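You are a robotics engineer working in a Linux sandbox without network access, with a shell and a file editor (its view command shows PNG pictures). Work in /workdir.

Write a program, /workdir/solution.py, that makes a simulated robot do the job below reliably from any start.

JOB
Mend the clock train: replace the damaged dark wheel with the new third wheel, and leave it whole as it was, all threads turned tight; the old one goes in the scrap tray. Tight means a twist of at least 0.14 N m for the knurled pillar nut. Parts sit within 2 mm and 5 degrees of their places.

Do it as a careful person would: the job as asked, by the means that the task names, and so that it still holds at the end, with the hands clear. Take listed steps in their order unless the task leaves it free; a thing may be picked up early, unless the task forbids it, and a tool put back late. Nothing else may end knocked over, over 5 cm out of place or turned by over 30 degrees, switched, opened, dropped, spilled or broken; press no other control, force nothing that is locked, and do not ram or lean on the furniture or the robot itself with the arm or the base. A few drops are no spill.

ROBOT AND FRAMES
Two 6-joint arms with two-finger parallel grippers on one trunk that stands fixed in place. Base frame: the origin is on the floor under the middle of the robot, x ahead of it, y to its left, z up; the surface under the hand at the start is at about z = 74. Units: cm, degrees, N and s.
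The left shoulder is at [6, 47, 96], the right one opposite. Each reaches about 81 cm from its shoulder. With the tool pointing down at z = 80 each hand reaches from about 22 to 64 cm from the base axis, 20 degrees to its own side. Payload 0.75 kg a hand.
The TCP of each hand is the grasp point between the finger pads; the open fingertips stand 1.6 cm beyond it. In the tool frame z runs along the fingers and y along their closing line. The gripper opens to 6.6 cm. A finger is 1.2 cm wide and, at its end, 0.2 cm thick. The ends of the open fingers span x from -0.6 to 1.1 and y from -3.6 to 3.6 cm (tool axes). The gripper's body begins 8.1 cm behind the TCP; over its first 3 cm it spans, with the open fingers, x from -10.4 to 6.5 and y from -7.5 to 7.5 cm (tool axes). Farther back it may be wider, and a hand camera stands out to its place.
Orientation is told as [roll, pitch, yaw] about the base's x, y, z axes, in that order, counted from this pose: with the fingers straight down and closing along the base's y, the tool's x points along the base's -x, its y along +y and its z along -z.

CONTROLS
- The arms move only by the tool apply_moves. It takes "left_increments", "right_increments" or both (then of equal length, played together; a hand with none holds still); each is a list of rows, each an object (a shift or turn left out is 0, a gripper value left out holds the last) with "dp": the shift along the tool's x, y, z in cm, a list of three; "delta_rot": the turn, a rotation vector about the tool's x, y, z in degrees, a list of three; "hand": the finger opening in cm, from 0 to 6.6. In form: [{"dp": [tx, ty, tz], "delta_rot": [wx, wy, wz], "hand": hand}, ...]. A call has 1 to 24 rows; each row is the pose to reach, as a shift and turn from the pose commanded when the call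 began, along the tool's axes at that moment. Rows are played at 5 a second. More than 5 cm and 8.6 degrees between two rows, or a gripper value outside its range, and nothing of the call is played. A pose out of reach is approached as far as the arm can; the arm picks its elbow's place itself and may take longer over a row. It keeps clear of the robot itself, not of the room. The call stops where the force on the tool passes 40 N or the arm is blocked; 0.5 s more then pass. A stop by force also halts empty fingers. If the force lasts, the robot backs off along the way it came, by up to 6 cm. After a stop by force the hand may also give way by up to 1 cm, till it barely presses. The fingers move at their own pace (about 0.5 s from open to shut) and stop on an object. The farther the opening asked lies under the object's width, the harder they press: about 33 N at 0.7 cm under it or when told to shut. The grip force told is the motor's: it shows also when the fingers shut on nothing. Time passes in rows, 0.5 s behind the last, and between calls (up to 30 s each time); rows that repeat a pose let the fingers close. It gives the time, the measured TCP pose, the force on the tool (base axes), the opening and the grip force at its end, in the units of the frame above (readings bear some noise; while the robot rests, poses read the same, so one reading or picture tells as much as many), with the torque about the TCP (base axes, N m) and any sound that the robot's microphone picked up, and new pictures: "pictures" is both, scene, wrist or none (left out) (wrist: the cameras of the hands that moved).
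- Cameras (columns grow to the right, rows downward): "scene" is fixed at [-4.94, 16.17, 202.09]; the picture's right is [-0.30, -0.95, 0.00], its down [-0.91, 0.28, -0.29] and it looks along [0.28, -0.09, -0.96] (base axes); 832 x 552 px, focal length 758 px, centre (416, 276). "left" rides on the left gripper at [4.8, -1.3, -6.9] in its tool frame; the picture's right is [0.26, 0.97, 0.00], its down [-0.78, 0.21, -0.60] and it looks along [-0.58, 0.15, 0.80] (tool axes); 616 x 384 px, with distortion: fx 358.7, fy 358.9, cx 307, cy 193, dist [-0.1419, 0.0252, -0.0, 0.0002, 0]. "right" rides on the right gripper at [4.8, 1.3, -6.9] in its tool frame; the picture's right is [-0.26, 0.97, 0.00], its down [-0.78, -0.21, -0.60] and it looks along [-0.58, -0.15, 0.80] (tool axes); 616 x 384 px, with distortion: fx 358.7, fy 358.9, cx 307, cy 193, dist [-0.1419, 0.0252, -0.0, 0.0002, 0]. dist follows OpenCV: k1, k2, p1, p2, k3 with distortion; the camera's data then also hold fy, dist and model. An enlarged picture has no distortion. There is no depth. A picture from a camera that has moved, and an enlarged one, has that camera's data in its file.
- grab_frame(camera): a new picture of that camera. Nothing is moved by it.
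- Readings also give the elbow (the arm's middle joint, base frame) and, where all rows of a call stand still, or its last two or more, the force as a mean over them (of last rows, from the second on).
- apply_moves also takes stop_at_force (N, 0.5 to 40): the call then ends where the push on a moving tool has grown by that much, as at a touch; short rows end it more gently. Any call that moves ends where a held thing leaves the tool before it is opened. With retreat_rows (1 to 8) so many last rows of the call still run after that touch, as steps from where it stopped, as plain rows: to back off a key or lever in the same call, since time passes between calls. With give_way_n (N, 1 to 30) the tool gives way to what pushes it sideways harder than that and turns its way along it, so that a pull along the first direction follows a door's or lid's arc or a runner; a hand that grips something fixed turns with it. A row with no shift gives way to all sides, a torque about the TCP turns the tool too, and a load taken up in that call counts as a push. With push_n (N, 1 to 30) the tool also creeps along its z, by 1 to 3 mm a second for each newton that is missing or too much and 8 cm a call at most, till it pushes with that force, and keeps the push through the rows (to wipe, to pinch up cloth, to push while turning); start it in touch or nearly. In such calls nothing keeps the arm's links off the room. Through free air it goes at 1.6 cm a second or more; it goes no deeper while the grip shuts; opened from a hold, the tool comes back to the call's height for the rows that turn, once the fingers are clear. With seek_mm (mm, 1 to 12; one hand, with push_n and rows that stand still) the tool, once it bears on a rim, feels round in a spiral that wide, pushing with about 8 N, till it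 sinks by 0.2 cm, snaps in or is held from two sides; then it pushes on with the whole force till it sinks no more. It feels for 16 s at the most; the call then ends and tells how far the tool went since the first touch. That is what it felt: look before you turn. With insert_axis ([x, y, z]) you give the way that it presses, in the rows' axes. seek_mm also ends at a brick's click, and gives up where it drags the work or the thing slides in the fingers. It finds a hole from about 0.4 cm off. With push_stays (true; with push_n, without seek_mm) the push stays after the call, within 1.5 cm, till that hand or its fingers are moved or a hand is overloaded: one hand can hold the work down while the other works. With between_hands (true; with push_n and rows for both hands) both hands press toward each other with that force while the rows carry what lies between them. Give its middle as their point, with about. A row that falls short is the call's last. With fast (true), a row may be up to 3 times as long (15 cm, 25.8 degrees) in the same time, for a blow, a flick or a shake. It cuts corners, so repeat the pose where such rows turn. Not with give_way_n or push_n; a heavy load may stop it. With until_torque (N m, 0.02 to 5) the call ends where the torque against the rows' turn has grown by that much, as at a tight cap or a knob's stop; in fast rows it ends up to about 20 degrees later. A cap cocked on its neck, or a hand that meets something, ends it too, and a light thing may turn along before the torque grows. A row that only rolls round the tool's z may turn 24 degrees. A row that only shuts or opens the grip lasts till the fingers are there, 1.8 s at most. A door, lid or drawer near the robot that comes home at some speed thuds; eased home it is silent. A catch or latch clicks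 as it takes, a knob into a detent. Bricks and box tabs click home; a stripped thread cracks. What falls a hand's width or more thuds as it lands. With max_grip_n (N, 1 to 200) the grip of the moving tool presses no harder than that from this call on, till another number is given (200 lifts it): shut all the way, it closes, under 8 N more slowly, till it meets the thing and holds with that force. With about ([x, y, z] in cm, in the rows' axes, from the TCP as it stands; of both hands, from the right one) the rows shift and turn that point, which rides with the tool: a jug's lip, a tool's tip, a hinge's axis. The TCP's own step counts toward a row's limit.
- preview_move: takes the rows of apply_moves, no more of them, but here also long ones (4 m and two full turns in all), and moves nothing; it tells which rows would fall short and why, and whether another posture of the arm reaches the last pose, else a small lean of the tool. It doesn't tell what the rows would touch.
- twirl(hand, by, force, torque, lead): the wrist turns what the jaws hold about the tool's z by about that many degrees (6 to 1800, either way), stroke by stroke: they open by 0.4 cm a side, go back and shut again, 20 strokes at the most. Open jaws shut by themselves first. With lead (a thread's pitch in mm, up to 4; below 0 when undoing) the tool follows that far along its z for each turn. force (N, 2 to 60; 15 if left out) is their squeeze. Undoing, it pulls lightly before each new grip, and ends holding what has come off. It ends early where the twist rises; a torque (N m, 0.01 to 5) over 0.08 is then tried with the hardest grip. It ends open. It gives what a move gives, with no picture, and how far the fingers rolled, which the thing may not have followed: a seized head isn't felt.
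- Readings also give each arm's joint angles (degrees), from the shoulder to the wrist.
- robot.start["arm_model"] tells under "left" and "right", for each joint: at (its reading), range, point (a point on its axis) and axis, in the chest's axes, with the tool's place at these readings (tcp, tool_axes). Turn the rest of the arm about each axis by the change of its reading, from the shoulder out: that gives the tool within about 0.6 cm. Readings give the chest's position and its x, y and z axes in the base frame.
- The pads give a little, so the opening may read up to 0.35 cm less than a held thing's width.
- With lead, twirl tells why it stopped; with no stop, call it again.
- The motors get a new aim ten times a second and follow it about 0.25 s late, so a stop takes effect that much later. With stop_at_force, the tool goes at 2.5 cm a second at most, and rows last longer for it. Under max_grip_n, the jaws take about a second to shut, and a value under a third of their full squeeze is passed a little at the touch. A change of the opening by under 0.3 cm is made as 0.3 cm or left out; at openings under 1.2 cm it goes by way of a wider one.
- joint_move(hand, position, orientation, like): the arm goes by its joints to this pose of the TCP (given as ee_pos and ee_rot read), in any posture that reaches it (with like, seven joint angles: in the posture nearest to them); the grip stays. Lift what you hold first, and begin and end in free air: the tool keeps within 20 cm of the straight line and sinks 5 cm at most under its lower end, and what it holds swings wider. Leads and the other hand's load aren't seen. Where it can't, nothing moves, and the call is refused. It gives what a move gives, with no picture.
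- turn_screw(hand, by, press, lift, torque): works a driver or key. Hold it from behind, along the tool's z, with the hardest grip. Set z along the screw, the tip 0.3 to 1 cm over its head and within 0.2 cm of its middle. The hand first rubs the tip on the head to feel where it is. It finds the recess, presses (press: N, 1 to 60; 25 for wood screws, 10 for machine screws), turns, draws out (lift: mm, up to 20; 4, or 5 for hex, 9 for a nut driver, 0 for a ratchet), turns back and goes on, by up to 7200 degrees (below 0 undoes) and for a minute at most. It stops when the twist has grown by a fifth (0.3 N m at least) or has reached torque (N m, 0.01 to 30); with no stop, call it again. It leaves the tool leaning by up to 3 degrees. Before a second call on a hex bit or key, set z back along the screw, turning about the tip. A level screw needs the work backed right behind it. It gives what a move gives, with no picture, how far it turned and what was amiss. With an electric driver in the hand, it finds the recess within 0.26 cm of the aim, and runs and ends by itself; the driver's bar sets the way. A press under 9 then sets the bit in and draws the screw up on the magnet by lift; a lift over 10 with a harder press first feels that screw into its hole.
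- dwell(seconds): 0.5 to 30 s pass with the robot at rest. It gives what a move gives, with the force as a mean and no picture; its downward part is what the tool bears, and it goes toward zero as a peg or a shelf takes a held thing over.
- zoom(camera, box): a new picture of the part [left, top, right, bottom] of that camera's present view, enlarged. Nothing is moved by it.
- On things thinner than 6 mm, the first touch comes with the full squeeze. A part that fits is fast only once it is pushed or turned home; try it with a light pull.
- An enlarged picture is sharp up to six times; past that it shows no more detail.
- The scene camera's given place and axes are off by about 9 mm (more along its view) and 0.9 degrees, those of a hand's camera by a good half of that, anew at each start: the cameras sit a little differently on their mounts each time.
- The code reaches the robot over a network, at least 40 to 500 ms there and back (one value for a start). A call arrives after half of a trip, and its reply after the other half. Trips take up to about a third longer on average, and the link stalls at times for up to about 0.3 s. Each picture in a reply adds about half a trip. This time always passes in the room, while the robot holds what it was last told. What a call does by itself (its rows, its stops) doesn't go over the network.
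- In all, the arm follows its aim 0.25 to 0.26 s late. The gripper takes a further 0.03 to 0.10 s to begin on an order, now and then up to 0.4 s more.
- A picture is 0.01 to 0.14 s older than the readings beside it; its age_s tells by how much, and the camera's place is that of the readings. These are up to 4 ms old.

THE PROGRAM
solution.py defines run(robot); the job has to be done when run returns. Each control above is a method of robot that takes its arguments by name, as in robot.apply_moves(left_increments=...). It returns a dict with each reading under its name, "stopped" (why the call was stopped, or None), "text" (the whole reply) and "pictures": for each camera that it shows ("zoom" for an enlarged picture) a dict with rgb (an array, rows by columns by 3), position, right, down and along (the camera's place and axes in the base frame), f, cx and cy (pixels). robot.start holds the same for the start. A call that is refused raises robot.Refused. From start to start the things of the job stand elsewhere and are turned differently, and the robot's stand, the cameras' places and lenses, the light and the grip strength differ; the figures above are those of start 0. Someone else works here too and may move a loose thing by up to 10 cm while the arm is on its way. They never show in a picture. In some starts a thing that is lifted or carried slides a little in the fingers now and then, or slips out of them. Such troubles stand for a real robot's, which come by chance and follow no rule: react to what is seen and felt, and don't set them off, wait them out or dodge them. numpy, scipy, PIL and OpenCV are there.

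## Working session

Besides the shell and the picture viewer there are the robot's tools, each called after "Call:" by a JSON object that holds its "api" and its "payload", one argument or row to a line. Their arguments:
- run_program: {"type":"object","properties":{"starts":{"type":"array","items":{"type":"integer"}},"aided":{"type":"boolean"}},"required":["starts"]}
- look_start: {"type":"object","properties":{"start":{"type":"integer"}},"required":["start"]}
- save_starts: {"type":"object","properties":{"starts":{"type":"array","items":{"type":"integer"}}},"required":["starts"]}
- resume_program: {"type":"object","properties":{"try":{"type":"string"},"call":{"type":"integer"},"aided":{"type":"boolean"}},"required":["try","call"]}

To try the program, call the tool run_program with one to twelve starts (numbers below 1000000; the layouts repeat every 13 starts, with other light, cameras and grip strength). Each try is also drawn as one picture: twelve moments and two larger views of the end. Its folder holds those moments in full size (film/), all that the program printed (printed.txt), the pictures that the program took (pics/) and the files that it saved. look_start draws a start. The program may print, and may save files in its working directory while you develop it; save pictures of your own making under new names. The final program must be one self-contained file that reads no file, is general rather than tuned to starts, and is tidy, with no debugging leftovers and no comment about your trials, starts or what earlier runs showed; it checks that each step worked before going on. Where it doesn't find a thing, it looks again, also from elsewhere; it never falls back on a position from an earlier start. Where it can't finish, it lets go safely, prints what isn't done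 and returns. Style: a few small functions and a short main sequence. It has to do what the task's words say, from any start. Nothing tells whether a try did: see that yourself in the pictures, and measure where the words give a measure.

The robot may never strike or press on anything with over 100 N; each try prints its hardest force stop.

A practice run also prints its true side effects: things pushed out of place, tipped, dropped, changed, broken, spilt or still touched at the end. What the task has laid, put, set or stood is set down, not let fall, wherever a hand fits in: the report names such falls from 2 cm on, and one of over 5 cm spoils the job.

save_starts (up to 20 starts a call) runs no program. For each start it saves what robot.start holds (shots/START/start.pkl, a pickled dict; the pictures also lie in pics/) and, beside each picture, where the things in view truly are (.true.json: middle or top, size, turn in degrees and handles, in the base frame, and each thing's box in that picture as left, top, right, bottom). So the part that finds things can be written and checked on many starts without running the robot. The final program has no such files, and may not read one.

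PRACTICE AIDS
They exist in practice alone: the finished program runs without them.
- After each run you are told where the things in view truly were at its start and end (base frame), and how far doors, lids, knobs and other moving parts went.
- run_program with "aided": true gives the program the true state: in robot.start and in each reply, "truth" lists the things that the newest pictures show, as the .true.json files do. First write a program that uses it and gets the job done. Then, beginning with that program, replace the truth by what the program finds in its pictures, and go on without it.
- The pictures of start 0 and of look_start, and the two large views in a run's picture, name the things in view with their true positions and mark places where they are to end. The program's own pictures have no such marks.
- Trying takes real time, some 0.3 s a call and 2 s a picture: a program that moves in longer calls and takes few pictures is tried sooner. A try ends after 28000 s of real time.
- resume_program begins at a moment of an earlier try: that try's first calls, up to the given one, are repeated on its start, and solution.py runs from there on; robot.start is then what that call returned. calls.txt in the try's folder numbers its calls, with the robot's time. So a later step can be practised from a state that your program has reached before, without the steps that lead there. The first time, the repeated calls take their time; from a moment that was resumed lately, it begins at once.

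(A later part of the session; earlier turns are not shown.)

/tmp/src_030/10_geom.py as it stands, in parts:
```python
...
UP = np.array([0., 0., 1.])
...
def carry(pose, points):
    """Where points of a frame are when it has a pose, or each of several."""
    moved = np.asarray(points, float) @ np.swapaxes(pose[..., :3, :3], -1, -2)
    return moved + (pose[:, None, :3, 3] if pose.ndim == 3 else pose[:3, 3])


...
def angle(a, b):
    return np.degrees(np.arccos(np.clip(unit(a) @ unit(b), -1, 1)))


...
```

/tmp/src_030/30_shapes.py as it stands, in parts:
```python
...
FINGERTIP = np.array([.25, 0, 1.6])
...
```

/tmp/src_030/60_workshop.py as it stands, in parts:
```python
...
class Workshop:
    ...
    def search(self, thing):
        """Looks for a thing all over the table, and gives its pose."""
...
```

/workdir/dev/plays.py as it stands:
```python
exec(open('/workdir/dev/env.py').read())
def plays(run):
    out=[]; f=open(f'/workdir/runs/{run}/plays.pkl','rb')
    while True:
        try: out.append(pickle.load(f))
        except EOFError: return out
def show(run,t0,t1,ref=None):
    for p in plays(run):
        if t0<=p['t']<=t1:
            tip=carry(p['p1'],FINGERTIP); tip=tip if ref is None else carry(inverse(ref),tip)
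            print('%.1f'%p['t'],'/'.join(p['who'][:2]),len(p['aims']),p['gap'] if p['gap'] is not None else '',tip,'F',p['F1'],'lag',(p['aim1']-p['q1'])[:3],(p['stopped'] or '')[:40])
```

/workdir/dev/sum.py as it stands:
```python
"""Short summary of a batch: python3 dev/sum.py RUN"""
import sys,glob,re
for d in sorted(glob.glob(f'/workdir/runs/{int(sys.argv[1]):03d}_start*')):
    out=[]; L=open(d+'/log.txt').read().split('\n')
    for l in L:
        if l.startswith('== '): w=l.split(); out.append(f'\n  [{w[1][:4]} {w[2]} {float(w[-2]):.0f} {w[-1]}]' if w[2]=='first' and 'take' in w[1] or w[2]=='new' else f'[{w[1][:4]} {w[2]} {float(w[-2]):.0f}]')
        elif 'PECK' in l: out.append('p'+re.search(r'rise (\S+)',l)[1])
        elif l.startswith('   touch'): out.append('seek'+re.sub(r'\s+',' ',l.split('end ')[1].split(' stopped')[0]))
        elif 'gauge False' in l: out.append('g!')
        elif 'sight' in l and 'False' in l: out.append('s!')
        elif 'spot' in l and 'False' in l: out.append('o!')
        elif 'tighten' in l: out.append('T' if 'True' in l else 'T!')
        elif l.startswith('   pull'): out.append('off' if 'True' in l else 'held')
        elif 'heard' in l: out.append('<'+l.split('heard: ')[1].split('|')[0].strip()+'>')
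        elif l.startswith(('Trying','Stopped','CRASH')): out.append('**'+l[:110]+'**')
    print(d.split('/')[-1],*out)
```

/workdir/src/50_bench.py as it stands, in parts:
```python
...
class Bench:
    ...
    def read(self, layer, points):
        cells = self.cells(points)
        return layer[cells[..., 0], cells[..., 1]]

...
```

Call:
{"api": "run_program", "payload": {
  "starts": [34,35,41,42,22,46,47,49,54,55,43,44],
  "aided": true
}}

```text
start 34: the program ran to its end; ended at 809 s after 447 calls; force stops 0; side effects: none; picture: runs/031_start34/film.png
truly, at the start (base frame, cm): spring barrel middle [50.7, -10.8, 78.9], turned -135.0 degrees; centre wheel middle [48.1, -13.5, 78.9], turned -135.0 degrees; third wheel middle [32.9, -16.9, 75.7], turned -64.0 degrees; escape wheel middle [43.8, -17.8, 78.9], turned -135.0 degrees; train bridge middle [47.7, -13.8, 81.8], turned -135.0 degrees; knurled pillar nut middle [53.9, -7.6, 82.7], turned -135.0 degrees; knurled pillar nut middle [41.6, -19.9, 82.7], turned -135.0 degrees; damaged dark wheel middle [45.8, -15.8, 78.9], turned -135.0 degrees; scrap top [31.1, -26.2, 74.4], turned -135.0 degrees; leaflet middle [59.1, -30.3, 87.3], turned -133.0 degrees; wheel block middle [59.4, 1.4, 75.0], turned -135.0 degrees; scrap tray middle [31.1, -26.2, 75.2], turned -135.0 degrees; sweep hand middle [66.5, 23.3, 76.1], turned -135.0 degrees
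truly, at the end (base frame, cm): spring barrel middle [50.7, -10.8, 78.9], turned -135.0 degrees; centre wheel middle [48.1, -13.5, 78.9], turned -135.0 degrees; third wheel middle [45.8, -15.8, 78.9], turned 137.0 degrees; escape wheel middle [43.8, -17.7, 78.9], turned -136.0 degrees; train bridge middle [47.7, -13.8, 81.8], turned -135.0 degrees; knurled pillar nut middle [53.9, -7.6, 82.7], turned -174.0 degrees; knurled pillar nut middle [41.6, -19.9, 82.7], turned -47.0 degrees; damaged dark wheel middle [31.4, -26.0, 76.2], turned -91.0 degrees; scrap top [31.1, -26.2, 74.4], turned -135.0 degrees; leaflet middle [59.1, -30.3, 87.3], turned -133.0 degrees; scrap tray middle [31.1, -26.2, 75.2], turned -135.0 degrees

start 35: the program ran to its end; ended at 819 s after 419 calls; force stops 0; side effects: none; picture: runs/031_start35/film.png
truly, at the start (base frame, cm): spring barrel middle [50.7, -10.8, 78.9], turned -135.0 degrees; centre wheel middle [48.1, -13.5, 78.9], turned -135.0 degrees; third wheel middle [38.3, -9.0, 75.7], turned -97.0 degrees; escape wheel middle [43.8, -17.8, 78.9], turned -135.0 degrees; train bridge middle [47.7, -13.8, 81.8], turned -135.0 degrees; knurled pillar nut middle [53.9, -7.6, 82.7], turned -135.0 degrees; knurled pillar nut middle [41.6, -19.9, 82.7], turned -135.0 degrees; damaged dark wheel middle [45.8, -15.8, 78.9], turned -135.0 degrees; scrap top [36.3, -27.9, 74.4], turned 133.0 degrees; scrap tray middle [36.3, -27.9, 75.2], turned 133.0 degrees; wheel block middle [59.4, 1.4, 75.0], turned -135.0 degrees; sweep hand middle [66.5, 23.3, 76.1], turned -135.0 degrees; leaflet middle [73.2, -24.6, 87.3], turned -150.0 degrees
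truly, at the end (base frame, cm): spring barrel middle [50.7, -10.8, 78.9], turned -135.0 degrees; centre wheel middle [48.1, -13.5, 78.9], turned -135.0 degrees; third wheel middle [45.8, -15.8, 78.9], turned 8.0 degrees; escape wheel middle [43.8, -17.8, 78.9], turned -146.0 degrees; train bridge middle [47.7, -13.8, 81.8], turned -135.0 degrees; knurled pillar nut middle [53.9, -7.6, 82.7], turned -100.0 degrees; knurled pillar nut middle [41.6, -19.9, 82.7], turned -76.0 degrees; damaged dark wheel middle [36.4, -28.0, 76.1], turned 120.0 degrees; scrap top [36.3, -27.9, 74.4], turned 133.0 degrees; scrap tray middle [36.3, -27.9, 75.2], turned 133.0 degrees; sweep hand middle [66.5, 23.3, 76.1], turned -135.0 degrees

start 41: the program ran to its end; ended at 900 s after 512 calls; force stops 0; side effects: none; picture: runs/031_start41/film.png
truly, at the start (base frame, cm): spring barrel middle [54.2, -7.3, 78.9], turned -135.0 degrees; centre wheel middle [51.6, -9.9, 78.9], turned -135.0 degrees; third wheel middle [50.6, 18.2, 75.7], turned 56.0 degrees; escape wheel middle [47.3, -14.2, 78.9], turned -135.0 degrees; train bridge middle [51.3, -10.3, 81.8], turned -135.0 degrees; knurled pillar nut middle [57.4, -4.1, 82.7], turned -135.0 degrees; knurled pillar nut middle [45.1, -16.4, 82.7], turned -135.0 degrees; damaged dark wheel middle [49.3, -12.2, 78.9], turned -135.0 degrees; scrap top [34.6, -22.6, 74.4], turned -135.0 degrees; scrap tray middle [34.6, -22.6, 75.2], turned -135.0 degrees; wheel block middle [55.7, 10.5, 75.0], turned -129.0 degrees; leaflet middle [72.5, -24.0, 87.3], turned -151.0 degrees
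truly, at the end (base frame, cm): spring barrel middle [54.2, -7.3, 78.9], turned -135.0 degrees; centre wheel middle [51.6, -9.9, 78.9], turned -135.0 degrees; third wheel middle [49.3, -12.2, 78.9], turned 176.0 degrees; escape wheel middle [47.3, -14.2, 78.9], turned 177.0 degrees; train bridge middle [51.2, -10.3, 81.8], turned -135.0 degrees; knurled pillar nut middle [57.4, -4.1, 82.7], turned -51.0 degrees; knurled pillar nut middle [45.1, -16.4, 82.7], turned -76.0 degrees; damaged dark wheel middle [34.6, -22.6, 76.1], turned -90.0 degrees; scrap top [34.6, -22.6, 74.4], turned -135.0 degrees; scrap tray middle [34.6, -22.6, 75.2], turned -135.0 degrees; leaflet middle [72.5, -24.0, 87.3], turned -151.0 degrees

start 42: the program ran to its end; ended at 938 s after 552 calls; force stops 0; side effects: none; picture: runs/031_start42/film.png
truly, at the start (base frame, cm): spring barrel middle [54.2, -7.3, 78.9], turned -135.0 degrees; centre wheel middle [51.6, -9.9, 78.9], turned -135.0 degrees; third wheel middle [49.4, 7.2, 75.7], turned -51.0 degrees; escape wheel middle [47.3, -14.2, 78.9], turned -135.0 degrees; train bridge middle [51.3, -10.3, 81.8], turned -135.0 degrees; knurled pillar nut middle [57.4, -4.1, 82.7], turned -135.0 degrees; knurled pillar nut middle [45.1, -16.4, 82.7], turned -135.0 degrees; damaged dark wheel middle [49.3, -12.2, 78.9], turned -135.0 degrees; scrap top [34.6, -22.6, 74.4], turned -135.0 degrees; scrap tray middle [34.6, -22.6, 75.2], turned -135.0 degrees; leaflet middle [69.8, -27.8, 87.3], turned -116.0 degrees; wheel block middle [62.9, 4.9, 75.0], turned -135.0 degrees
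truly, at the end (base frame, cm): spring barrel middle [54.2, -7.3, 78.9], turned -135.0 degrees; centre wheel middle [51.6, -9.9, 78.9], turned -135.0 degrees; third wheel middle [49.3, -12.2, 78.9], turned -29.0 degrees; escape wheel middle [47.3, -14.2, 78.9], turned -154.0 degrees; train bridge middle [51.3, -10.2, 81.8], turned -135.0 degrees; knurled pillar nut middle [57.4, -4.1, 82.7], turned -76.0 degrees; knurled pillar nut middle [45.1, -16.4, 82.7], turned -169.0 degrees; damaged dark wheel middle [34.7, -22.6, 76.1], turned -90.0 degrees; scrap top [34.6, -22.6, 74.4], turned -135.0 degrees; leaflet middle [69.8, -27.8, 87.3], turned -116.0 degrees; scrap tray middle [34.6, -22.6, 75.2], turned -135.0 degrees

start 22: the program ran to its end; ended at 866 s after 401 calls; force stops 0; side effects: none; picture: runs/031_start22/film.png
truly, at the start (base frame, cm): spring barrel middle [50.7, -10.8, 78.9], turned -135.0 degrees; centre wheel middle [48.1, -13.5, 78.9], turned -135.0 degrees; third wheel middle [38.3, -9.0, 75.7], turned -97.0 degrees; escape wheel middle [43.8, -17.7, 78.9], turned -135.0 degrees; train bridge middle [47.7, -13.8, 81.8], turned -135.0 degrees; knurled pillar nut middle [53.9, -7.6, 82.7], turned -135.0 degrees; knurled pillar nut middle [41.6, -19.9, 82.7], turned -135.0 degrees; damaged dark wheel middle [45.8, -15.7, 78.9], turned -135.0 degrees; scrap top [36.3, -27.9, 74.4], turned 133.0 degrees; wheel block middle [59.4, 1.4, 75.0], turned -135.0 degrees; scrap tray middle [36.3, -27.9, 75.2], turned 133.0 degrees; sweep hand middle [66.5, 23.3, 76.1], turned -135.0 degrees
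truly, at the end (base frame, cm): spring barrel middle [50.7, -10.8, 78.9], turned -135.0 degrees; centre wheel middle [48.1, -13.5, 78.9], turned -135.0 degrees; third wheel middle [45.8, -15.7, 78.9], turned 4.0 degrees; escape wheel middle [43.8, -17.7, 78.9], turned -133.0 degrees; train bridge middle [47.7, -13.8, 81.8], turned -135.0 degrees; knurled pillar nut middle [53.9, -7.6, 82.7], turned -111.0 degrees; knurled pillar nut middle [41.6, -19.9, 82.7], turned -87.0 degrees; damaged dark wheel middle [36.3, -23.9, 76.1], turned 90.0 degrees; scrap top [36.3, -27.9, 74.4], turned 133.0 degrees; scrap tray middle [36.3, -27.9, 75.2], turned 133.0 degrees; leaflet middle [73.2, -24.6, 87.3], turned -150.0 degrees

start 46: the program ran to its end; ended at 963 s after 434 calls; force stops 0; side effects: none; picture: runs/031_start46/film.png
truly, at the start (base frame, cm): spring barrel middle [50.7, -10.8, 78.9], turned -135.0 degrees; centre wheel middle [48.1, -13.5, 78.9], turned -135.0 degrees; third wheel middle [42.4, -2.3, 75.7], turned -130.0 degrees; escape wheel middle [43.8, -17.7, 78.9], turned -135.0 degrees; train bridge middle [47.7, -13.8, 81.8], turned -135.0 degrees; knurled pillar nut middle [53.9, -7.6, 82.7], turned -135.0 degrees; knurled pillar nut middle [41.6, -19.9, 82.7], turned -135.0 degrees; damaged dark wheel middle [45.8, -15.7, 78.9], turned -135.0 degrees; scrap top [36.9, -27.3, 74.4], turned 47.0 degrees; scrap tray middle [36.9, -27.3, 75.2], turned 47.0 degrees; wheel block middle [59.4, 1.4, 75.0], turned -135.0 degrees; leaflet middle [73.3, -25.6, 87.3], turned -136.0 degrees
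truly, at the end (base frame, cm): spring barrel middle [50.7, -10.8, 78.9], turned -135.0 degrees; centre wheel middle [48.1, -13.5, 78.9], turned -135.0 degrees; third wheel middle [45.8, -15.8, 78.9], turned 16.0 degrees; escape wheel middle [43.8, -17.7, 78.9], turned -133.0 degrees; train bridge middle [47.8, -13.8, 81.8], turned -135.0 degrees; knurled pillar nut middle [53.9, -7.6, 82.7], turned -171.0 degrees; knurled pillar nut middle [41.6, -19.9, 82.7], turned -61.0 degrees; damaged dark wheel middle [36.9, -27.3, 76.1], turned 121.0 degrees; scrap top [36.9, -27.3, 74.4], turned 47.0 degrees; scrap tray middle [36.9, -27.3, 75.2], turned 47.0 degrees

start 47: the program ran to its end; ended at 597 s after 255 calls; force stops 0; side effects: none; picture: runs/031_start47/film.png
truly, at the start (base frame, cm): spring barrel middle [50.7, -10.8, 78.9], turned -135.0 degrees; centre wheel middle [48.1, -13.5, 78.9], turned -135.0 degrees; third wheel middle [32.9, -16.9, 75.7], turned -64.0 degrees; escape wheel middle [43.8, -17.7, 78.9], turned -135.0 degrees; train bridge middle [47.7, -13.8, 81.8], turned -135.0 degrees; knurled pillar nut middle [53.9, -7.6, 82.7], turned -135.0 degrees; knurled pillar nut middle [41.6, -19.9, 82.7], turned -135.0 degrees; damaged dark wheel middle [45.8, -15.7, 78.9], turned -135.0 degrees; scrap top [31.1, -26.2, 74.4], turned -135.0 degrees; leaflet middle [59.1, -30.3, 87.3], turned -133.0 degrees; scrap tray middle [31.1, -26.2, 75.2], turned -135.0 degrees; wheel block middle [59.4, 1.4, 75.0], turned -135.0 degrees
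truly, at the end (base frame, cm): spring barrel middle [50.7, -10.8, 78.9], turned -135.0 degrees; centre wheel middle [48.1, -13.5, 78.9], turned -135.0 degrees; third wheel middle [44.3, -1.4, 75.8], turned 128.0 degrees; escape wheel middle [26.4, -13.7, 75.2], turned -56.0 degrees; train bridge middle [36.7, -1.4, 74.2], turned -135.0 degrees; knurled pillar nut middle [45.7, 1.7, 74.7], turned -133.0 degrees; knurled pillar nut middle [35.2, -9.0, 74.7], turned -57.0 degrees; damaged dark wheel middle [31.3, -26.1, 76.2], turned -89.0 degrees; scrap top [31.1, -26.2, 74.4], turned -135.0 degrees; leaflet middle [59.1, -30.3, 87.3], turned -133.0 degrees; scrap tray middle [31.1, -26.2, 75.2], turned -135.0 degrees
Trying again: the train bridge slipped out of the fingers.
 Stopped: the new wheel could not be picked up. Not done: fit the new wheel, fit the escape wheel, fit the train bridge, fit the second pillar nut, fit

start 49: the program ran to its end; ended at 1085 s after 524 calls; force stops 0; side effects: none; picture: runs/031_start49/film.png
truly, at the start (base frame, cm): spring barrel middle [54.2, -7.3, 78.9], turned -135.0 degrees; centre wheel middle [51.6, -9.9, 78.9], turned -135.0 degrees; third wheel middle [51.5, 0.7, 75.8], turned 143.0 degrees; escape wheel middle [47.3, -14.2, 78.9], turned -135.0 degrees; train bridge middle [51.3, -10.3, 81.8], turned -135.0 degrees; knurled pillar nut middle [57.4, -4.1, 82.7], turned -135.0 degrees; knurled pillar nut middle [45.1, -16.4, 82.7], turned -135.0 degrees; damaged dark wheel middle [49.3, -12.2, 78.9], turned -135.0 degrees; scrap top [34.6, -22.6, 74.4], turned -135.0 degrees; scrap tray middle [34.6, -22.6, 75.2], turned -135.0 degrees; wheel block middle [62.9, 4.9, 75.0], turned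 -135.0 degrees
truly, at the end (base frame, cm): spring barrel middle [54.2, -7.3, 78.9], turned -135.0 degrees; centre wheel middle [51.6, -9.9, 78.9], turned -135.0 degrees; third wheel middle [49.3, -12.2, 78.9], turned 137.0 degrees; escape wheel middle [47.3, -14.2, 78.9], turned 168.0 degrees; train bridge middle [51.2, -10.3, 81.8], turned -135.0 degrees; knurled pillar nut middle [57.4, -4.1, 82.7], turned -117.0 degrees; knurled pillar nut middle [45.1, -16.4, 82.7], turned -72.0 degrees; damaged dark wheel middle [34.7, -22.6, 76.1], turned -91.0 degrees; scrap top [34.6, -22.6, 74.4], turned -135.0 degrees; scrap tray middle [34.6, -22.6, 75.2], turned -135.0 degrees

start 54: the program ran to its end; ended at 369 s after 166 calls; force stops 0; side effects: none; picture: runs/031_start54/film.png
truly, at the start (base frame, cm): spring barrel middle [54.2, -7.3, 78.9], turned -135.0 degrees; centre wheel middle [51.6, -9.9, 78.9], turned -135.0 degrees; third wheel middle [50.6, 18.2, 75.7], turned 56.0 degrees; escape wheel middle [47.3, -14.2, 78.9], turned -135.0 degrees; train bridge middle [51.3, -10.3, 81.8], turned -135.0 degrees; knurled pillar nut middle [57.4, -4.1, 82.7], turned -135.0 degrees; knurled pillar nut middle [45.1, -16.4, 82.7], turned -135.0 degrees; damaged dark wheel middle [49.3, -12.2, 78.9], turned -135.0 degrees; scrap top [34.6, -22.6, 74.4], turned -135.0 degrees; wheel block middle [55.6, 10.5, 75.0], turned -129.0 degrees; scrap tray middle [34.6, -22.6, 75.2], turned -135.0 degrees
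truly, at the end (base frame, cm): spring barrel middle [54.2, -7.3, 78.9], turned -135.0 degrees; centre wheel middle [51.6, -9.9, 78.9], turned -135.0 degrees; third wheel middle [50.6, 18.2, 75.7], turned 56.0 degrees; escape wheel middle [47.3, -14.2, 78.9], turned -135.0 degrees; train bridge middle [43.4, -8.4, 74.2], turned -132.0 degrees; knurled pillar nut middle [51.2, 3.1, 74.7], turned -150.0 degrees; knurled pillar nut middle [42.2, -4.7, 74.7], turned -92.0 degrees; damaged dark wheel middle [49.3, -12.2, 78.9], turned -135.0 degrees; scrap top [34.6, -22.6, 74.4], turned -135.0 degrees; scrap tray middle [34.6, -22.6, 75.2], turned -135.0 degrees; leaflet middle [72.5, -24.0, 87.3], turned -151.0 degrees
Trying again: the train bridge slipped out of the fingers.
 Stopped: the train bridge cannot be taken from where it is. Not done: take out the train bridge, take out the escape wheel, scrap the damaged wheel, f

start 55: the program ran to its end; ended at 861 s after 486 calls; force stops 0; side effects: none; picture: runs/031_start55/film.png
truly, at the start (base frame, cm): spring barrel middle [54.2, -7.3, 78.9], turned -135.0 degrees; centre wheel middle [51.6, -9.9, 78.9], turned -135.0 degrees; third wheel middle [49.4, 7.2, 75.7], turned -51.0 degrees; escape wheel middle [47.3, -14.2, 78.9], turned -135.0 degrees; train bridge middle [51.3, -10.3, 81.8], turned -135.0 degrees; knurled pillar nut middle [57.4, -4.1, 82.7], turned -135.0 degrees; knurled pillar nut middle [45.1, -16.4, 82.7], turned -135.0 degrees; damaged dark wheel middle [49.3, -12.2, 78.9], turned -135.0 degrees; scrap top [34.6, -22.6, 74.4], turned -135.0 degrees; scrap tray middle [34.6, -22.6, 75.2], turned -135.0 degrees; leaflet middle [69.8, -27.8, 87.3], turned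 -116.0 degrees
truly, at the end (base frame, cm): spring barrel middle [54.2, -7.3, 78.9], turned -135.0 degrees; centre wheel middle [51.6, -9.9, 78.9], turned -135.0 degrees; third wheel middle [49.3, -12.2, 78.9], turned -25.0 degrees; escape wheel middle [47.3, -14.2, 78.9], turned -135.0 degrees; train bridge middle [51.2, -10.3, 81.8], turned -135.0 degrees; knurled pillar nut middle [57.4, -4.1, 82.7], turned -91.0 degrees; knurled pillar nut middle [45.1, -16.4, 82.7], turned -83.0 degrees; damaged dark wheel middle [34.7, -22.5, 76.1], turned -89.0 degrees; scrap top [34.6, -22.6, 74.4], turned -135.0 degrees; leaflet middle [69.8, -27.8, 87.3], turned -116.0 degrees; scrap tray middle [34.6, -22.6, 75.2], turned -135.0 degrees
Trying again: the train bridge slipped out of the fingers.
 Trying again: the train bridge slipped out of the fingers.

start 43: the program ran to its end; ended at 336 s after 157 calls; force stops 0; side effects: none; picture: runs/031_start43/film.png
truly, at the start (base frame, cm): spring barrel middle [38.5, 8.2, 78.9], turned -90.0 degrees; centre wheel middle [38.5, 4.5, 78.9], turned -90.0 degrees; third wheel middle [28.4, 9.8, 75.7], turned 100.0 degrees; escape wheel middle [38.5, -1.6, 78.9], turned -90.0 degrees; train bridge middle [38.5, 4.0, 81.8], turned -90.0 degrees; knurled pillar nut middle [38.5, 12.7, 82.7], turned -90.0 degrees; knurled pillar nut middle [38.5, -4.7, 82.7], turned -90.0 degrees; damaged dark wheel middle [38.5, 1.2, 78.9], turned -90.0 degrees; scrap top [42.8, -13.3, 74.4], turned -91.0 degrees; scrap tray middle [42.8, -13.3, 75.2], turned -91.0 degrees; wheel block middle [36.0, 23.0, 75.0], turned -90.0 degrees; sweep hand middle [25.5, 43.5, 76.1], turned -90.0 degrees; leaflet middle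 [66.9, 10.4, 87.3], turned -98.0 degrees
truly, at the end (base frame, cm): spring barrel middle [38.5, 8.2, 78.9], turned -90.0 degrees; centre wheel middle [38.5, 4.5, 78.9], turned -90.0 degrees; third wheel middle [28.4, 9.8, 75.7], turned 100.0 degrees; escape wheel middle [38.5, -1.6, 78.9], turned -90.0 degrees; train bridge middle [38.5, 4.0, 81.8], turned -90.0 degrees; knurled pillar nut middle [48.9, 19.3, 74.7], turned -29.0 degrees; knurled pillar nut middle [19.5, 3.3, 75.1], turned 35.0 degrees; damaged dark wheel middle [38.5, 1.2, 78.9], turned -90.0 degrees; scrap top [42.8, -13.3, 74.4], turned -91.0 degrees; wheel block middle [36.0, 23.0, 75.0], turned -90.0 degrees
Trying again: the second pillar nut slipped out of the fingers.
 Stopped: the second pillar nut could not be picked up. Not done: take out the second pillar nut, take out the train bridge, take out the escape wheel,

start 44: the program ran to its end; ended at 742 s after 362 calls; force stops 0; side effects: none; picture: runs/031_start44/film.png
truly, at the start (base frame, cm): spring barrel middle [38.5, -1.8, 78.9], turned -90.0 degrees; centre wheel middle [38.5, -5.5, 78.9], turned -90.0 degrees; third wheel middle [33.7, 23.4, 75.7], turned 78.0 degrees; escape wheel middle [38.5, -11.6, 78.9], turned -90.0 degrees; train bridge middle [38.5, -6.0, 81.8], turned -90.0 degrees; knurled pillar nut middle [38.5, 2.7, 82.7], turned -90.0 degrees; knurled pillar nut middle [38.5, -14.7, 82.7], turned -90.0 degrees; damaged dark wheel middle [38.5, -8.8, 78.9], turned -90.0 degrees; scrap top [35.5, -26.5, 74.4], turned -90.0 degrees; wheel block middle [36.0, 13.0, 75.0], turned -90.0 degrees; sweep hand middle [25.5, 33.5, 76.1], turned -90.0 degrees; scrap tray middle [35.5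, -26.5, 75.2], turned -90.0 degrees; long clock hand middle [25.9, 39.0, 76.0], turned -90.0 degrees; hands board middle [25.7, 43.0, 75.0], turned -90.0 degrees; short clock hand middle [25.0, 44.5, 76.0], turned -90.0 degrees; leaflet middle [65.5, -8.2, 87.3], turned -99.0 degrees
truly, at the end (base frame, cm): spring barrel middle [38.5, -1.8, 78.9], turned -90.0 degrees; centre wheel middle [38.5, -5.5, 78.9], turned -90.0 degrees; third wheel middle [38.5, -8.8, 78.9], turned 7.0 degrees; escape wheel middle [38.5, -11.6, 78.9], turned -105.0 degrees; train bridge middle [38.5, -6.0, 81.8], turned -90.0 degrees; knurled pillar nut middle [38.5, 2.7, 82.7], turned 14.0 degrees; knurled pillar nut middle [38.5, -14.7, 82.7], turned -53.0 degrees; damaged dark wheel middle [35.3, -26.8, 76.2], turned -101.0 degrees; scrap top [35.5, -26.5, 74.4], turned -90.0 degrees; glazed clock bezel middle [42.0, 44.5, 74.7], turned -90.0 degrees; hour stud middle [27.9, 49.8, 76.1], turned -90.0 degrees; leaflet middle [66.4, 63.5, 87.3], turned -90.0 degrees; wooden clock case middle [42.9, 63.5, 75.1], turned -90.0 degrees; short clock hand middle [25.0, 44.5, 76.0], turned -90.0 degrees; hour stud middle [23.5, 49.8, 76.1], turned -90.0 degrees; long clock hand middle [25.9, 39.0, 76.0], turned -90.0 degrees
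```

```bash
cd /workdir; python3 dev/sum.py 031 | sed 's/\(o! \)\{3,\}/o!.. /g' | cut -c1-330; grep -c "START OVER" runs/031*/log.txt | tr '\n' ' '
```

```text
031_start22 o! 
  [take first 26 17:37] s! held off [take second 209] off [take train 308] [take escape 332] s! [scra damaged 360] o! 
  [fit new 390 17:50] g! p0.20 [fit escape 433] g! p0.06 [fit train 467] p0.04 [fit second 504] seek[ 0.12 -0.04 0.21] dt 18.5 held T! T [fit first 648] seek[-0.1 -0.03 0.59] dt 6.6 held T
031_start34 
  [take first 24 17:36] off [take second 175] off [take train 261] [take escape 284] [scra damaged 311] 
  [fit new 339 17:48] g! p0.16 [fit escape 400] s! g! p0.60 g! p-0.01 [fit train 446] p0.45 p0.05 [fit second 492] seek[-0.05 0.03 0.39] dt 18.4 held T [fit first 617] seek[0.13 0.02 0.52] dt 10.1 held T
031_start35 
  [take first 24 17:36] held off [take second 198] off [take train 286] [take escape 307] s! [scra damaged 333] o! 
  [fit new 363 17:49] g! p0.20 [fit escape 405] s! s! p0.01 [fit train 441] p0.04 [fit second 473] seek[-0.12 -0.05 0.43] dt 18.4 held T [fit first 600] seek[ 0.14 -0.05 0.36] dt 18.9 held T
031_start41 
  [take first 24 17:37] s! off [take second 210] off [take train 297] [take escape 318] s! s! [scra damaged 343] 
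  [fit new 372 17:49] s! s! o! s! s! g! p0.82 g! p-0.00 [fit escape 459] s! s! p0.04 [fit train 494] p0.07 [fit second 529] seek[ 0.02 -0.02 0.41] dt 18.4 held T [fit first 658] seek[0.21 0.03 0.46] dt 8.9 held T! T
031_start42 
  [take first 24 17:36] s! off [take second 229] off [take train 320] [take escape 341] s! s! [scra damaged 367] 
  [fit new 396 17:50] s! g! p0.15 [fit escape 429] s! s! g! p0.16 [fit train 461] p0.10 [fit second 494] seek[-0.02 0.02 0.49] dt 18.3 off seek[-0.07 0.04 0.42] dt 18.3 held T [fit first 682] seek[-0.13 -0. 0.48] dt 9.6 held T
031_start43 
  [take first 27 17:36] off [take second 128] off <thud> **Trying again: the second pillar nut slipped out of the fingers.** o!.. **Stopped: the second pillar nut could not be picked up. Not done: take out the second pillar nut, take out the **
031_start44 
  [take first 27 17:36] off [take second 133] off [take train 230] [take escape 264] s! [scra damaged 297] 
  [fit new 328 17:47] s! s! g! p0.19 [fit escape 364] s! g! p0.02 [fit train 405] p-0.00 [fit second 449] seek[-0.04 -0.01 0.5 ] dt 18.7 held T [fit first 592] seek[-0.08 0. 0.42] dt 18.8 held T
031_start46 
  [take first 30 17:37] s! off [take second 206] off s! [take train 310] [take escape 339] s! s! [scra damaged 372] o! 
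  [fit new 413 17:50] g! p0.77 g! p0.54 g! p0.59 g! p0.08 [fit escape 506] s! g! p0.10 [fit train 550] p0.07 [fit second 596] seek[-0.1 -0.03 0.44] dt 18.9 held T [fit first 738] seek[0.11 0.02 0.39] dt 8.3 held T
031_start47 
  [take first 29 17:37] off [take second 193] off [take train 294] **Trying again: the train bridge slipped out of the fingers.** o!.. [take escape 393] g! s! s! [scra damaged 426] 
  [fit new 462 17:51] s! o!.. **Stopped: the new wheel could not be picked up. Not done: fit the new wheel, fit the escape wheel, fit the trai**
031_start49 
  [take first 29 17:36] s! off [take second 262] off [take train 361] [take escape 385] s! s! [scra damaged 418] 
  [fit new 454 17:51] s! s! s! g! p0.19 [fit escape 566] s! s! g! p0.04 [fit train 610] p0.04 [fit second 657] seek[-0.04 -0.03 0.34] dt 18.9 held T [fit first 795] seek[ 0.01 -0.07 0.45] dt 17.2 held T
031_start54 
  [take first 28 17:36] s! off [take second 238] off [take train 340] **Trying again: the train bridge slipped out of the fingers.** **Stopped: the train bridge cannot be taken from where it is. Not done: take out the train bridge, take out the **
031_start55 
  [take first 24 17:36] s! off s! s! [take second 193] off [take train 286] s! [take escape 309] s! s! s! [scra damaged 336] s! s! 
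  [fit new 367 17:49] s! g! p0.13 [fit escape 400] s! s! g! p0.13 [fit train 432] **Trying again: the train bridge slipped out of the fingers.** **Trying again: the train bridge slipped out of the fingers.** s! p-0.04 [fit second 510] seek[-0.03 -0.13 0.51] dt 13.6 held T [fit first 631] s! s! seek[ 0.19 -0.05 0.4 ] dt 18.8 held
runs/031_start22/log.txt:0 runs/031_start34/log.txt:0 runs/031_start35/log.txt:0 runs/031_start41/log.txt:0 runs/031_start42/log.txt:0 runs/031_start43/log.txt:0 runs/031_start44/log.txt:0 runs/031_start46/log.txt:0 runs/031_start47/log.txt:0 runs/031_start49/log.txt:0 runs/031_start54/log.txt:0 runs/031_start55/log.txt:1 
```

```bash
cd /workdir; cat > /tmp/a.py <<'E'
exec(open('/workdir/dev/plays.py').read())
for run in ('031_start47','031_start54','031_start55','031_start43'):
    P=plays(run)
    for i,p in enumerate(P):
        if i+1<len(P) and 'back_off' in P[i+1]['who'] and 'back_off' not in p['who'] and p['part']:
            print(run,p['part'],p['stopped'])
            for q in P[i-3:i+1]: print('  %.1f-%.1f'%(q['t'],q['t1']),'/'.join(q['who'][:3]),len(q['aims']),carry(q['p0'],FINGERTIP),'->',carry(q['p1'],FINGERTIP),'F',q['F1'],'lean %.0f'%angle(q['p1'][:3,2],-UP))
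E
python3 /tmp/a.py; for r in 47 54 55 43; do echo "# $r"; grep -B3 "left the tool" runs/031_start$r/log.txt | cut -c1-170; done
```

```text
031_start47 train bridge None
  300.4-301.4 settle/close_on/take 1 [ 48.41 -15.01  81.05] -> [ 48.46 -14.97  81.18] F [-2.8 -1.5 -0.9] lean 0
  301.4-302.8 grip/close_on/take 2 [ 48.46 -14.97  81.18] -> [ 48.44 -14.96  81.23] F [-3.3 -2.4 -0.4] lean 0
  302.8-304.7 line/take/bring 5 [ 48.44 -14.96  81.23] -> [ 48.44 -14.99  82.25] F [ 2.   1.3 -4.2] lean 1
  304.7-307.3 line/lift/take 3 [ 48.44 -14.99  82.25] -> [ 48.35 -15.05  85.23] F [-2.8 -1.5 -0.4] lean 1
031_start54 train bridge None
  350.2-351.6 grip/close_on/take 2 [ 49.74 -11.08  81.34] -> [ 49.58 -10.98  81.57] F [-3.9 -2.7 -0.6] lean 0
  351.6-353.4 line/take/bring 5 [ 49.58 -10.98  81.57] -> [ 49.56 -11.03  82.56] F [ 1.7  2.  -5. ] lean 0
  353.4-355.0 line/lift/take 4 [ 49.56 -11.03  82.56] -> [ 49.38 -11.25  84.93] F [-4.1 -3.7 -1.9] lean 1
  355.0-359.4 travel/lay/bring 12 [ 49.4  -11.28  84.92] -> [37.   -9.01 87.43] F [ 1.1  0.6 -0.7] lean 5
031_start55 train bridge None
  440.2-441.3 grip/close_on/take 2 [ 46.53 -28.47  73.87] -> [ 46.29 -28.14  73.85] F [-4.1 -0.1  8.9] lean 0
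  441.3-442.9 line/take/fetch 5 [ 46.29 -28.14  73.85] -> [ 46.47 -28.13  75.52] F [ 2.9  0.6 -3.6] lean 0
  442.9-444.1 line/lift/take 3 [ 46.47 -28.13  75.52] -> [ 46.57 -28.14  78.05] F [ 0.7 -0.5 -4.1] lean 0
  444.1-447.0 travel/come_over/insert 11 [ 46.95 -27.69  78.34] -> [ 48.15 -26.33  86.62] F [ 1.7  0.6 -0.9] lean 1
031_start55 train bridge None
  461.5-462.8 line/close_on/take 4 [ 46.99 -27.8   74.08] -> [ 47.01 -27.81  74.06] F [-7.  -3.4  8. ] lean 0
  462.8-464.0 grip/close_on/take 2 [ 47.01 -27.81  74.06] -> [ 46.94 -27.55  74.06] F [-5.6 -0.7  7.5] lean 1
  464.0-465.6 line/take/fetch 5 [ 46.94 -27.55  74.06] -> [ 47.05 -27.51  75.52] F [ 1.8  0.6 -2.5] lean 1
  465.6-467.5 line/lift/take 3 [ 47.05 -27.51  75.52] -> [ 47.01 -27.58  78.19] F [ 0.5 -0.1 -1. ] lean 1
031_start43 second pillar nut None
  211.0-211.9 settle/set_on/go_back 1 [37.95 -4.36 82.55] -> [38.13 -4.31 82.73] F [ 2.3  2.1 -1.7] lean 0
  211.9-216.1 swing/stroke/unscrew 16 [38.13 -4.31 82.73] -> [38.03 -4.31 82.8 ] F [3.1 3.2 1. ] lean 0
  216.1-217.4 line/spy/comes_off 3 [38.03 -4.3  82.8 ] -> [37.94 -4.36 83.58] F [-0.1  0.3 -2.5] lean 0
  217.4-224.8 travel/lay/bring 27 [38.06 -4.28 83.63] -> [27.1  -8.4  86.07] F [ 1.   1.7 -2. ] lean 0
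# 47
  rest r spare 1.25 [37.5 -2.5 74.2] tool tilt 0 slack 5.8 cpu 0.0
  sight k17 r t 296.9 True [ 0.02 -0.06 -0.15  0.16 -0.26  0.11] sup 0.74 n 320 sd [0.02 0.02 0.03]
  settle True [-0.02 -0.04 -0.07] [-0.12  0.11 -0.  ] dt 1.0
   >> stopped in row 3 (right hand): the held thing left the tool
# 54
  gauge True [ 0.03  0.   -0.18  0.14  7.15 -0.  ] at [0.36 0.   1.39] sup 1.00 n 64 tilt 8.3 err(tool) [0.02 0.08 0.03] tilt 7
  rest r spare 1.25 None  cpu 0.0
  rest r spare 0.5 [ 30.   -11.5   74.46] tool tilt 7 slack 19.8 cpu 0.0
   >> stopped in row 6 (right hand): the held thing left the tool
# 55
  sight k48 r t 444.1 True [ 0.39  0.41  0.29  1.28  0.02 -1.  ] sup 1.00 n 22 sd [0.3  0.29 0.32]
  gauge True [-0.08 -0.01  0.05  0.1  -0.19  0.21] at [ 0.24 -0.01  1.5 ] sup 1.00 n 58 tilt 1.2 err(tool) [0.58 0.04 0.23] tilt 0
CHECKPOINT held2 call 263 t 444.1
   >> stopped in row 4 (right hand): the held thing left the tool
--
  sight k50 r t 457.9 True [ 0.02 -0.13 -0.09 -0.32 -0.07  0.22] sup 0.72 n 41 sd [0.11 0.11 0.13]
  spot k51 train bridge True [ 46.87 -27.9   74.45] az -132 tilt 0 sup 0.86 n 197 cpu 0.4
  settle True [0.05 0.06 0.03] [ 0.12 -0.3   0.23] dt 0.8
   >> stopped in row 3 (right hand): the held thing left the tool
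# 43
  sight k12 r t 217.4 True [0.13 0.06 0.04 0.67 0.15 0.05] sup 0.74 n 269 sd [0.02 0.02 0.02]
  gauge True [-0.09  0.03 -0.05  0.    0.   -0.  ] at [0.37 0.03 1.74]  tilt 0.6 err(tool) [-0.11  0.04  0.09] tilt 0
  rest r spare 1.25 [27.  -8.5 74.7] tool tilt 0 slack 16.4 cpu 0.1
   >> heard: thud | stopped in row 24 (right hand): the held thing left the tool
```

```bash
cd /workdir; cat > /tmp/a.py <<'E'
import re,glob,numpy as np
np.set_printoptions(precision=2,suppress=True,linewidth=200)
for f in sorted(glob.glob('runs/028*/log.txt')+glob.glob('runs/03[01]*/log.txt')):
    step=None; rows=[]; out=[]
    for l in list(open(f))+['== end end end']:
        if l.startswith(('==','CHECKPOINT held','Trying')) or 'settle' in l and 0:
            if l.startswith('CHECKPOINT held'): rows=rows[-1:]; on=True; continue
            if len(rows)>1 and on:
                a,b=rows[0],rows[1:3][-1]
                d=(b[0]+b[1])-(a[0]+a[1])
                if abs(d[2])>.25 or abs(d[0])>.25 or abs(b[2]-a[2])>3.5: out.append(f'{step} d={d} tilt {a[2]}->{b[2]}')
            rows=[]; on=False
            if l.startswith('=='): step=' '.join(l.split()[1:3])
        m=re.search(r'gauge .* at \[(.*?)\].*err\(tool\) \[(.*?)\] tilt (\d+)',l)
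        if m: rows.append((np.array(m[1].split(),float),np.array(m[2].split(),float),int(m[3])))
    if out: print(f[5:16],*out,sep=' | ')
E
python3 /tmp/a.py
```

```text
028_start14 | fit new d=[ 0.04  0.03 -0.03] tilt 59->1 | fit escape d=[-0.16  0.04  0.08] tilt 71->4
028_start15 | fit new d=[ 0.01 -0.01 -0.11] tilt 60->1 | fit escape d=[-0.06 -0.02 -0.11] tilt 71->4
028_start16 | fit new d=[-0.18  0.09 -0.04] tilt 59->0 | fit escape d=[-0.24  0.02  0.08] tilt 72->1
028_start17 | fit new d=[-0.11  0.26  0.3 ] tilt 61->0 | fit escape d=[-0.12  0.03 -0.1 ] tilt 71->2 | fit train d=[-0.02 -0.22 -0.26] tilt 1->0
028_start18 | fit new d=[-0.09  0.05  0.04] tilt 60->1 | fit escape d=[ 0.04 -0.03 -0.08] tilt 71->2
028_start20 | fit new d=[-0.35 -0.01  0.04] tilt 60->1 | fit escape d=[-0.09  0.17 -0.05] tilt 71->3 | fit first d=[ 0.01  0.1  -0.29] tilt 0->1
028_start21 | fit new d=[-0.05  0.07 -0.09] tilt 60->1 | fit escape d=[-0.12  0.04  0.  ] tilt 71->4
028_start22 | fit new d=[-0.1  -0.06  0.14] tilt 61->0 | fit escape d=[-0.32  0.06  0.09] tilt 71->2
028_start24 | fit new d=[ 0.06  0.12 -0.03] tilt 28->1 | fit escape d=[-0.02  0.   -0.01] tilt 70->2
028_start29 | fit new d=[-0.09  0.06  0.05] tilt 60->2 | fit escape d=[-0.1   0.07 -0.08] tilt 70->4
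030_start30 | fit new d=[-0.04  0.    0.01] tilt 60->0 | fit escape d=[ 0.08 -0.04 -0.09] tilt 71->3
030_start32 | fit new d=[-0.01  0.18  0.01] tilt 60->1 | fit escape d=[-0.26 -0.17  0.03] tilt 70->2
030_start33 | fit new d=[-0.02  0.   -0.28] tilt 60->1 | fit escape d=[ 0.15 -0.08 -0.19] tilt 72->3
030_start35 | fit new d=[-0.08  0.05  0.02] tilt 61->1 | fit escape d=[-0.09  0.04  0.04] tilt 71->3
030_start36 | fit new d=[-0.08  0.14  0.05] tilt 60->1 | fit escape d=[-0.11  0.02 -0.08] tilt 72->3
030_start37 | fit new d=[0.08 0.11 0.01] tilt 28->1 | fit escape d=[-0.19  0.04  0.06] tilt 70->3
030_start38 | fit new d=[-0.14  0.08 -0.07] tilt 60->0 | fit escape d=[-0.07  0.07  0.07] tilt 71->3 | fit train d=[ 0.02 -0.15 -0.29] tilt 0->1
030_start39 | fit new d=[-0.19  0.05  0.14] tilt 60->0 | fit escape d=[-0.09 -0.08 -0.07] tilt 71->3 | fit train d=[ 0.14 -0.08 -0.29] tilt 8->6 | fit second d=[ 0.18  0.12 -0.33] tilt 2->1
030_start41 | fit new d=[ 0.02  0.11 -0.04] tilt 61->1 | fit escape d=[-0.05  0.1  -0.07] tilt 72->3
031_start22 | fit new d=[-0.08  0.   -0.08] tilt 62->0 | fit escape d=[-0.11  0.07  0.16] tilt 71->3
031_start34 | fit new d=[-0.03  0.05 -0.09] tilt 60->1 | fit escape d=[-0.04  0.09  0.05] tilt 71->3
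031_start35 | fit new d=[-0.05  0.02  0.01] tilt 60->1 | fit escape d=[-0.14  0.1   0.05] tilt 71->3
031_start41 | fit new d=[-0.03  0.16  0.08] tilt 58->1 | fit escape d=[ 0.02  0.15 -0.05] tilt 71->3
031_start42 | fit new d=[-0.08  0.06 -0.06] tilt 60->1 | fit escape d=[-0.21 -0.07  0.1 ] tilt 70->1
031_start44 | fit new d=[-0.17  0.22  0.01] tilt 59->0 | fit escape d=[-0.18  0.    0.11] tilt 71->3
031_start46 | fit new d=[-0.09  0.03 -0.24] tilt 60->1 | fit escape d=[-0.13  0.07  0.02] tilt 71->3 | fit first d=[-0.07  0.26 -0.46] tilt 1->1
031_start49 | fit new d=[-0.14 -0.06  0.09] tilt 59->0 | fit escape d=[-0.02  0.01 -0.02] tilt 71->4
031_start55 | fit new d=[-0.02  0.15 -0.1 ] tilt 58->1 | fit escape d=[-0.11 -0.01 -0.01] tilt 70->1 | fit train d=[-0.29  0.01 -0.08] tilt 0->1
```

```bash
cd /workdir; for f in runs/028*/log.txt runs/03[01]*/log.txt; do awk -v f=$f '/^==/{on=($3=="train"); s=$2} on&&/gauge/{x=$0; sub(/.*gauge (True|False) \[/,"",x); sub(/\].*/,"",x); n=split(x,a," "); t=$0; sub(/.* tilt /,"",t); if (a[3]>.12||a[3]<-.12||a[1]>.15||a[1]<-.15||a[5]>2.5||a[5]<-2.5) o=o" "substr(s,1,3)"("a[1]","a[3]","a[5]" true "t")"} END{if(o)print substr(f,6,11),o}' $f; done | cut -c1-200
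```

```text
028_start15  fit(-0.08,-0.19,0.11 true 1)
028_start16  tak(0.03,-0.04,13.35 true 13)
028_start17  fit(0.,-0.03,-3.42 true 4) fit(-0.01,-0.01,-3.53 true 5) fit(0.03,-0.04,-3.04 true 4) fit(-0.05,0.05,-3.37 true 4) fit(-0.06,0.06,-2.94 true 4) fit(-0.05,0.06,-3.4 true 4) fit(-0.04,0.05,
028_start20  fit(0.,-0.19,-0.07 true 0) fit(0.03,-0.04,6.68 true 6)
028_start22  tak(0.06,-0.07,10.89 true 11)
028_start23  tak(0.08,-0.11,5.72 true 6)
028_start24  tak(0.09,-0.04,7.53 true 8)
028_start29  tak(0.03,-0.13,5.62 true 6)
030_start30  tak(0.07,-0.07,2.8 true 3) fit(-0.03,-0.15,-0.1 true 0)
030_start32  fit(0.19,-0.14,-0.29 true 0)
030_start33  tak(0.08,-0.07,7.31 true 7) fit(0.,-0.17,-0.32 true 0)
030_start35  tak(0.14,-0.07,6.22 true 6)
030_start37  tak(0.01,0.08,8.45 true 10)
030_start38  tak(0.05,-0.02,5.87 true 6) fit(0.12,-0.23,-0.46 true 0)
030_start39  tak(0.07,-0.04,3.76 true 4) fit(0.13,-0.68,0.64 true 8) fit(0.09,-0.15,0.92 true 7)
030_start41  fit(0.04,-0.21,-0.19 true 0)
031_start34  tak(0.02,-0.09,7.02 true 7) fit(0.02,-0.03,3.52 true 3)
031_start41  tak(0.07,-0.06,11.13 true 12) fit(0.08,-0.13,0.2 true 0)
031_start44  tak(0.,0.01,6.19 true 7)
031_start46  fit(-0.07,-0.14,-0.19 true 0)
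031_start54  tak(0.03,-0.18,7.15 true 7)
031_start55  fit(-0.33,-0.11,-0.24 true 0)
```

```bash
cd /workdir; ls runs/031_start47/film | head -20; sed -n '/== take_out train/,$p' runs/031_start47/log.txt | grep -v "spot k.* False" | cut -c1-170 | head -60
```

```text
00_0s.png
01_21s.png
02_44s.png
03_88s.png
04_131s.png
05_167s.png
06_238s.png
07_300s.png
08_415s.png
09_528s.png
10_561s.png
11_597s.png
== take_out train bridge t 293.6 17:47
  rest r spare 1.25 [37.5 -2.5 74.2] tool tilt 0 slack 5.8 cpu 0.0
  sight k17 r t 296.9 True [ 0.02 -0.06 -0.15  0.16 -0.26  0.11] sup 0.74 n 320 sd [0.02 0.02 0.03]
  settle True [-0.02 -0.04 -0.07] [-0.12  0.11 -0.  ] dt 1.0
   >> stopped in row 3 (right hand): the held thing left the tool
   stay [-0.1  -0.07  0.04] dt 1.0 F [-2.8 -1.5 -0.4]
Trying again: the train bridge slipped out of the fingers.
  rest r spare 1.25 [37.5 -2.5 74.2] tool tilt 0 slack 5.8 cpu 0.0
  sight k37 r t 370.7 True [-0.    0.01 -0.01  0.04 -0.03  0.05] sup 0.72 n 313 sd [0.02 0.02 0.03]
  settle True [-0.03 -0.07 -0.04] [-0.09  0.21  0.06] dt 0.0
  sight k38 r t 378.9 True [ 0.01  0.   -0.01  0.01  0.   -0.03] sup 0.98 n 105 sd [0.09 0.08 0.04]
  gauge True [ 0.04  0.01 -0.03  0.21  1.51  0.2 ] at [0.23 0.01 1.14] sup 0.89 n 59 tilt 1.9 err(tool) [-0.07 -0.01  0.01] tilt 1
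  rest r spare 1.25 [37.5  -2.5  74.68] tool tilt 1 slack 6.3 cpu 0.0
  sight k39 r t 382.5 True [ 0.03  0.01  0.02 -0.07  0.07 -0.03] sup 0.68 n 41 sd [0.15 0.14 0.13]
  sight k40 r t 393.1 True [ 0.   -0.    0.01 -0.02 -0.01 -0.  ] sup 0.62 n 34 sd [0.14 0.14 0.12]
  spot k41 train bridge True [37.61 -2.42 74.26] az -136 tilt 1 sup 0.80 n 191 cpu 0.4
CHECKPOINT take_out2 call 165 t 393.1
== take_out escape wheel t 393.1 17:50
  rest r spare 1.25 None  cpu 0.0
  rest r spare 1.25 None  cpu 0.0
  rest r spare 1.25 None  cpu 0.0
  rest r spare 0.5 None  cpu 0.0
  rest r spare 0.5 None  cpu 0.0
  rest r spare 0.5 [ 25.5  -17.5   75.24] tool tilt 36 slack 10.6 cpu 0.1
  sight k42 r t 399.1 True [-0.05  0.03 -0.05  0.27  0.13 -0.08] sup 0.65 n 56 sd [0.05 0.06 0.05]
  settle True [ 0.01 -0.06  0.08] [-0.05  0.02 -0.23] dt 1.2
  sight k43 r t 409.2 True [ 0.   -0.01 -0.01 -0.1   0.09  0.11] sup 0.74 n 20 sd [0.13 0.11 0.12]
  gauge False [0. 0. 0. 0. 0. 0.] at [3.25 0.   6.  ] sup 0.40 n 55 tilt 0.7 err(tool) [-0.    0.01 -0.  ] tilt 1
  rest r spare 1.25 None  cpu 0.0
  rest r spare 0.5 [ 27.   -14.5   75.24] tool tilt 36 slack 7.2 cpu 0.1
  sight k44 r t 415.0 False [ 0.02 -0.01  0.04 -0.1  -0.13  0.02] sup 0.43 n 12 sd [0.14 0.15 0.16]
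  sight k45 r t 425.9 False [ 0. -0.  0. -0. -0.  0.] sup 0.00 n 0 sd [0.16 0.16 0.16]
  spot k46 escape wheel True [ 27.17 -14.51  74.93] az 44 tilt 73 sup 0.77 n 114 cpu 0.5
CHECKPOINT take_out3 call 184 t 425.9
== scrap damaged wheel t 425.9 17:50
  rest r spare 1.25 [ 31.66 -27.    76.2 ] tool tilt 33 slack 18.7 cpu 0.0
  sight k47 r t 431.0 True [ 0.02  0.   -0.06 -0.01  0.02 -0.07] sup 1.00 n 144 sd [0.1  0.1  0.04]
  settle True [-0.06 -0.1  -0.01] [-0.22  0.11  0.12] dt 0.0
  sight k48 r t 440.0 True [-0.01 -0.   -0.01 -0.06  0.03 -0.03] sup 0.93 n 82 sd [0.11 0.11 0.08]
  gauge True [ 0.03  0.03 -0.13 -0.33  0.56  0.37] at [2.24 0.03 5.47] sup 0.57 n 84 tilt 0.3 err(tool) [ 0.02 -0.02  0.09] tilt 1
  rest r spare 1.25 [ 31.66 -27.    76.2 ] tool tilt 32 slack 19.1 cpu 0.0
  sight k49 r t 444.9 True [ 0.01 -0.03  0.06  0.   -0.07  0.03] sup 0.54 n 41 sd [0.13 0.11 0.14]
  sight k50 r t 456.0 True [-0.02  0.01  0.    0.01  0.02 -0.  ] sup 0.84 n 26 sd [0.09 0.09 0.1 ]
  spot k51 damaged wheel True [ 31.81 -26.82  76.2 ] az 89 tilt 62 sup 0.55 n 94 cpu 0.6
  spot k52 scrap tray True [ 31.71 -27.07  73.74] az 44 tilt 1 sup 0.81 n 182 cpu 0.1
  spot k53 damaged wheel True [ 31.87 -26.93  75.8 ] az 90 tilt 63 sup 0.68 n 103 cpu 0.6
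CHECKPOINT scrap4 call 206 t 461.6
== fit new wheel t 461.6 17:51
  rest r spare 1.25 [42.  -7.  75.8] tool tilt 0 slack 7.6 cpu 0.1
  sight k54 r t 468.1 True [-0.04  0.06 -0.03  0.15  0.08  0.  ] sup 0.81 n 157 sd [0.06 0.06 0.1 ]
  spot k55 new wheel True [ 33.49 -17.75  75.83] az 162 tilt 61 sup 0.78 n 140 cpu 0.6
  settle True [-0.04  0.06  0.02] [0.2  0.08 0.08] dt 0.0
  sight k56 r t 476.9 False [ 0.01 -0.    0.   -0.01 -0.01  0.01] sup 0.38 n 26 sd [0.25 0.27 0.28]
  gauge True [ 0.06 -0.03  0.22  0.15  3.3   0.22] at [-3.9  -0.03  3.96] sup 0.90 n 63 tilt 58.4 err(tool) [-0.16 -0.02  0.02] tilt 60
  rest r spare 1.25 [42.  -7.  75.8] tool tilt 3 slack 8.9 cpu 0.1
  sight k57 r t 481.1 True [ 0.01  0.02  0.14 -0.1   0.2   0.24] sup 0.88 n 143 sd [0.07 0.06 0.08]
  sight k58 r t 490.6 True [-0.02 -0.02  0.09  0.08  0.03 -0.09] sup 0.92 n 219 sd [0.06 0.05 0.06]
  sight k60 r t 499.9 True [ 0.09 -0.02 -0.15 -0.09 -0.33  0.02] sup 0.72 n 53 sd [0.07 0.08 0.1 ]
  spot k62 new wheel True [45.18 -2.28 75.81] az 83 tilt 61 sup 0.89 n 121 cpu 0.6
  rest l spare 1.25 [42.  -7.  75.8] tool tilt 33 slack 7.9 cpu 0.1
```

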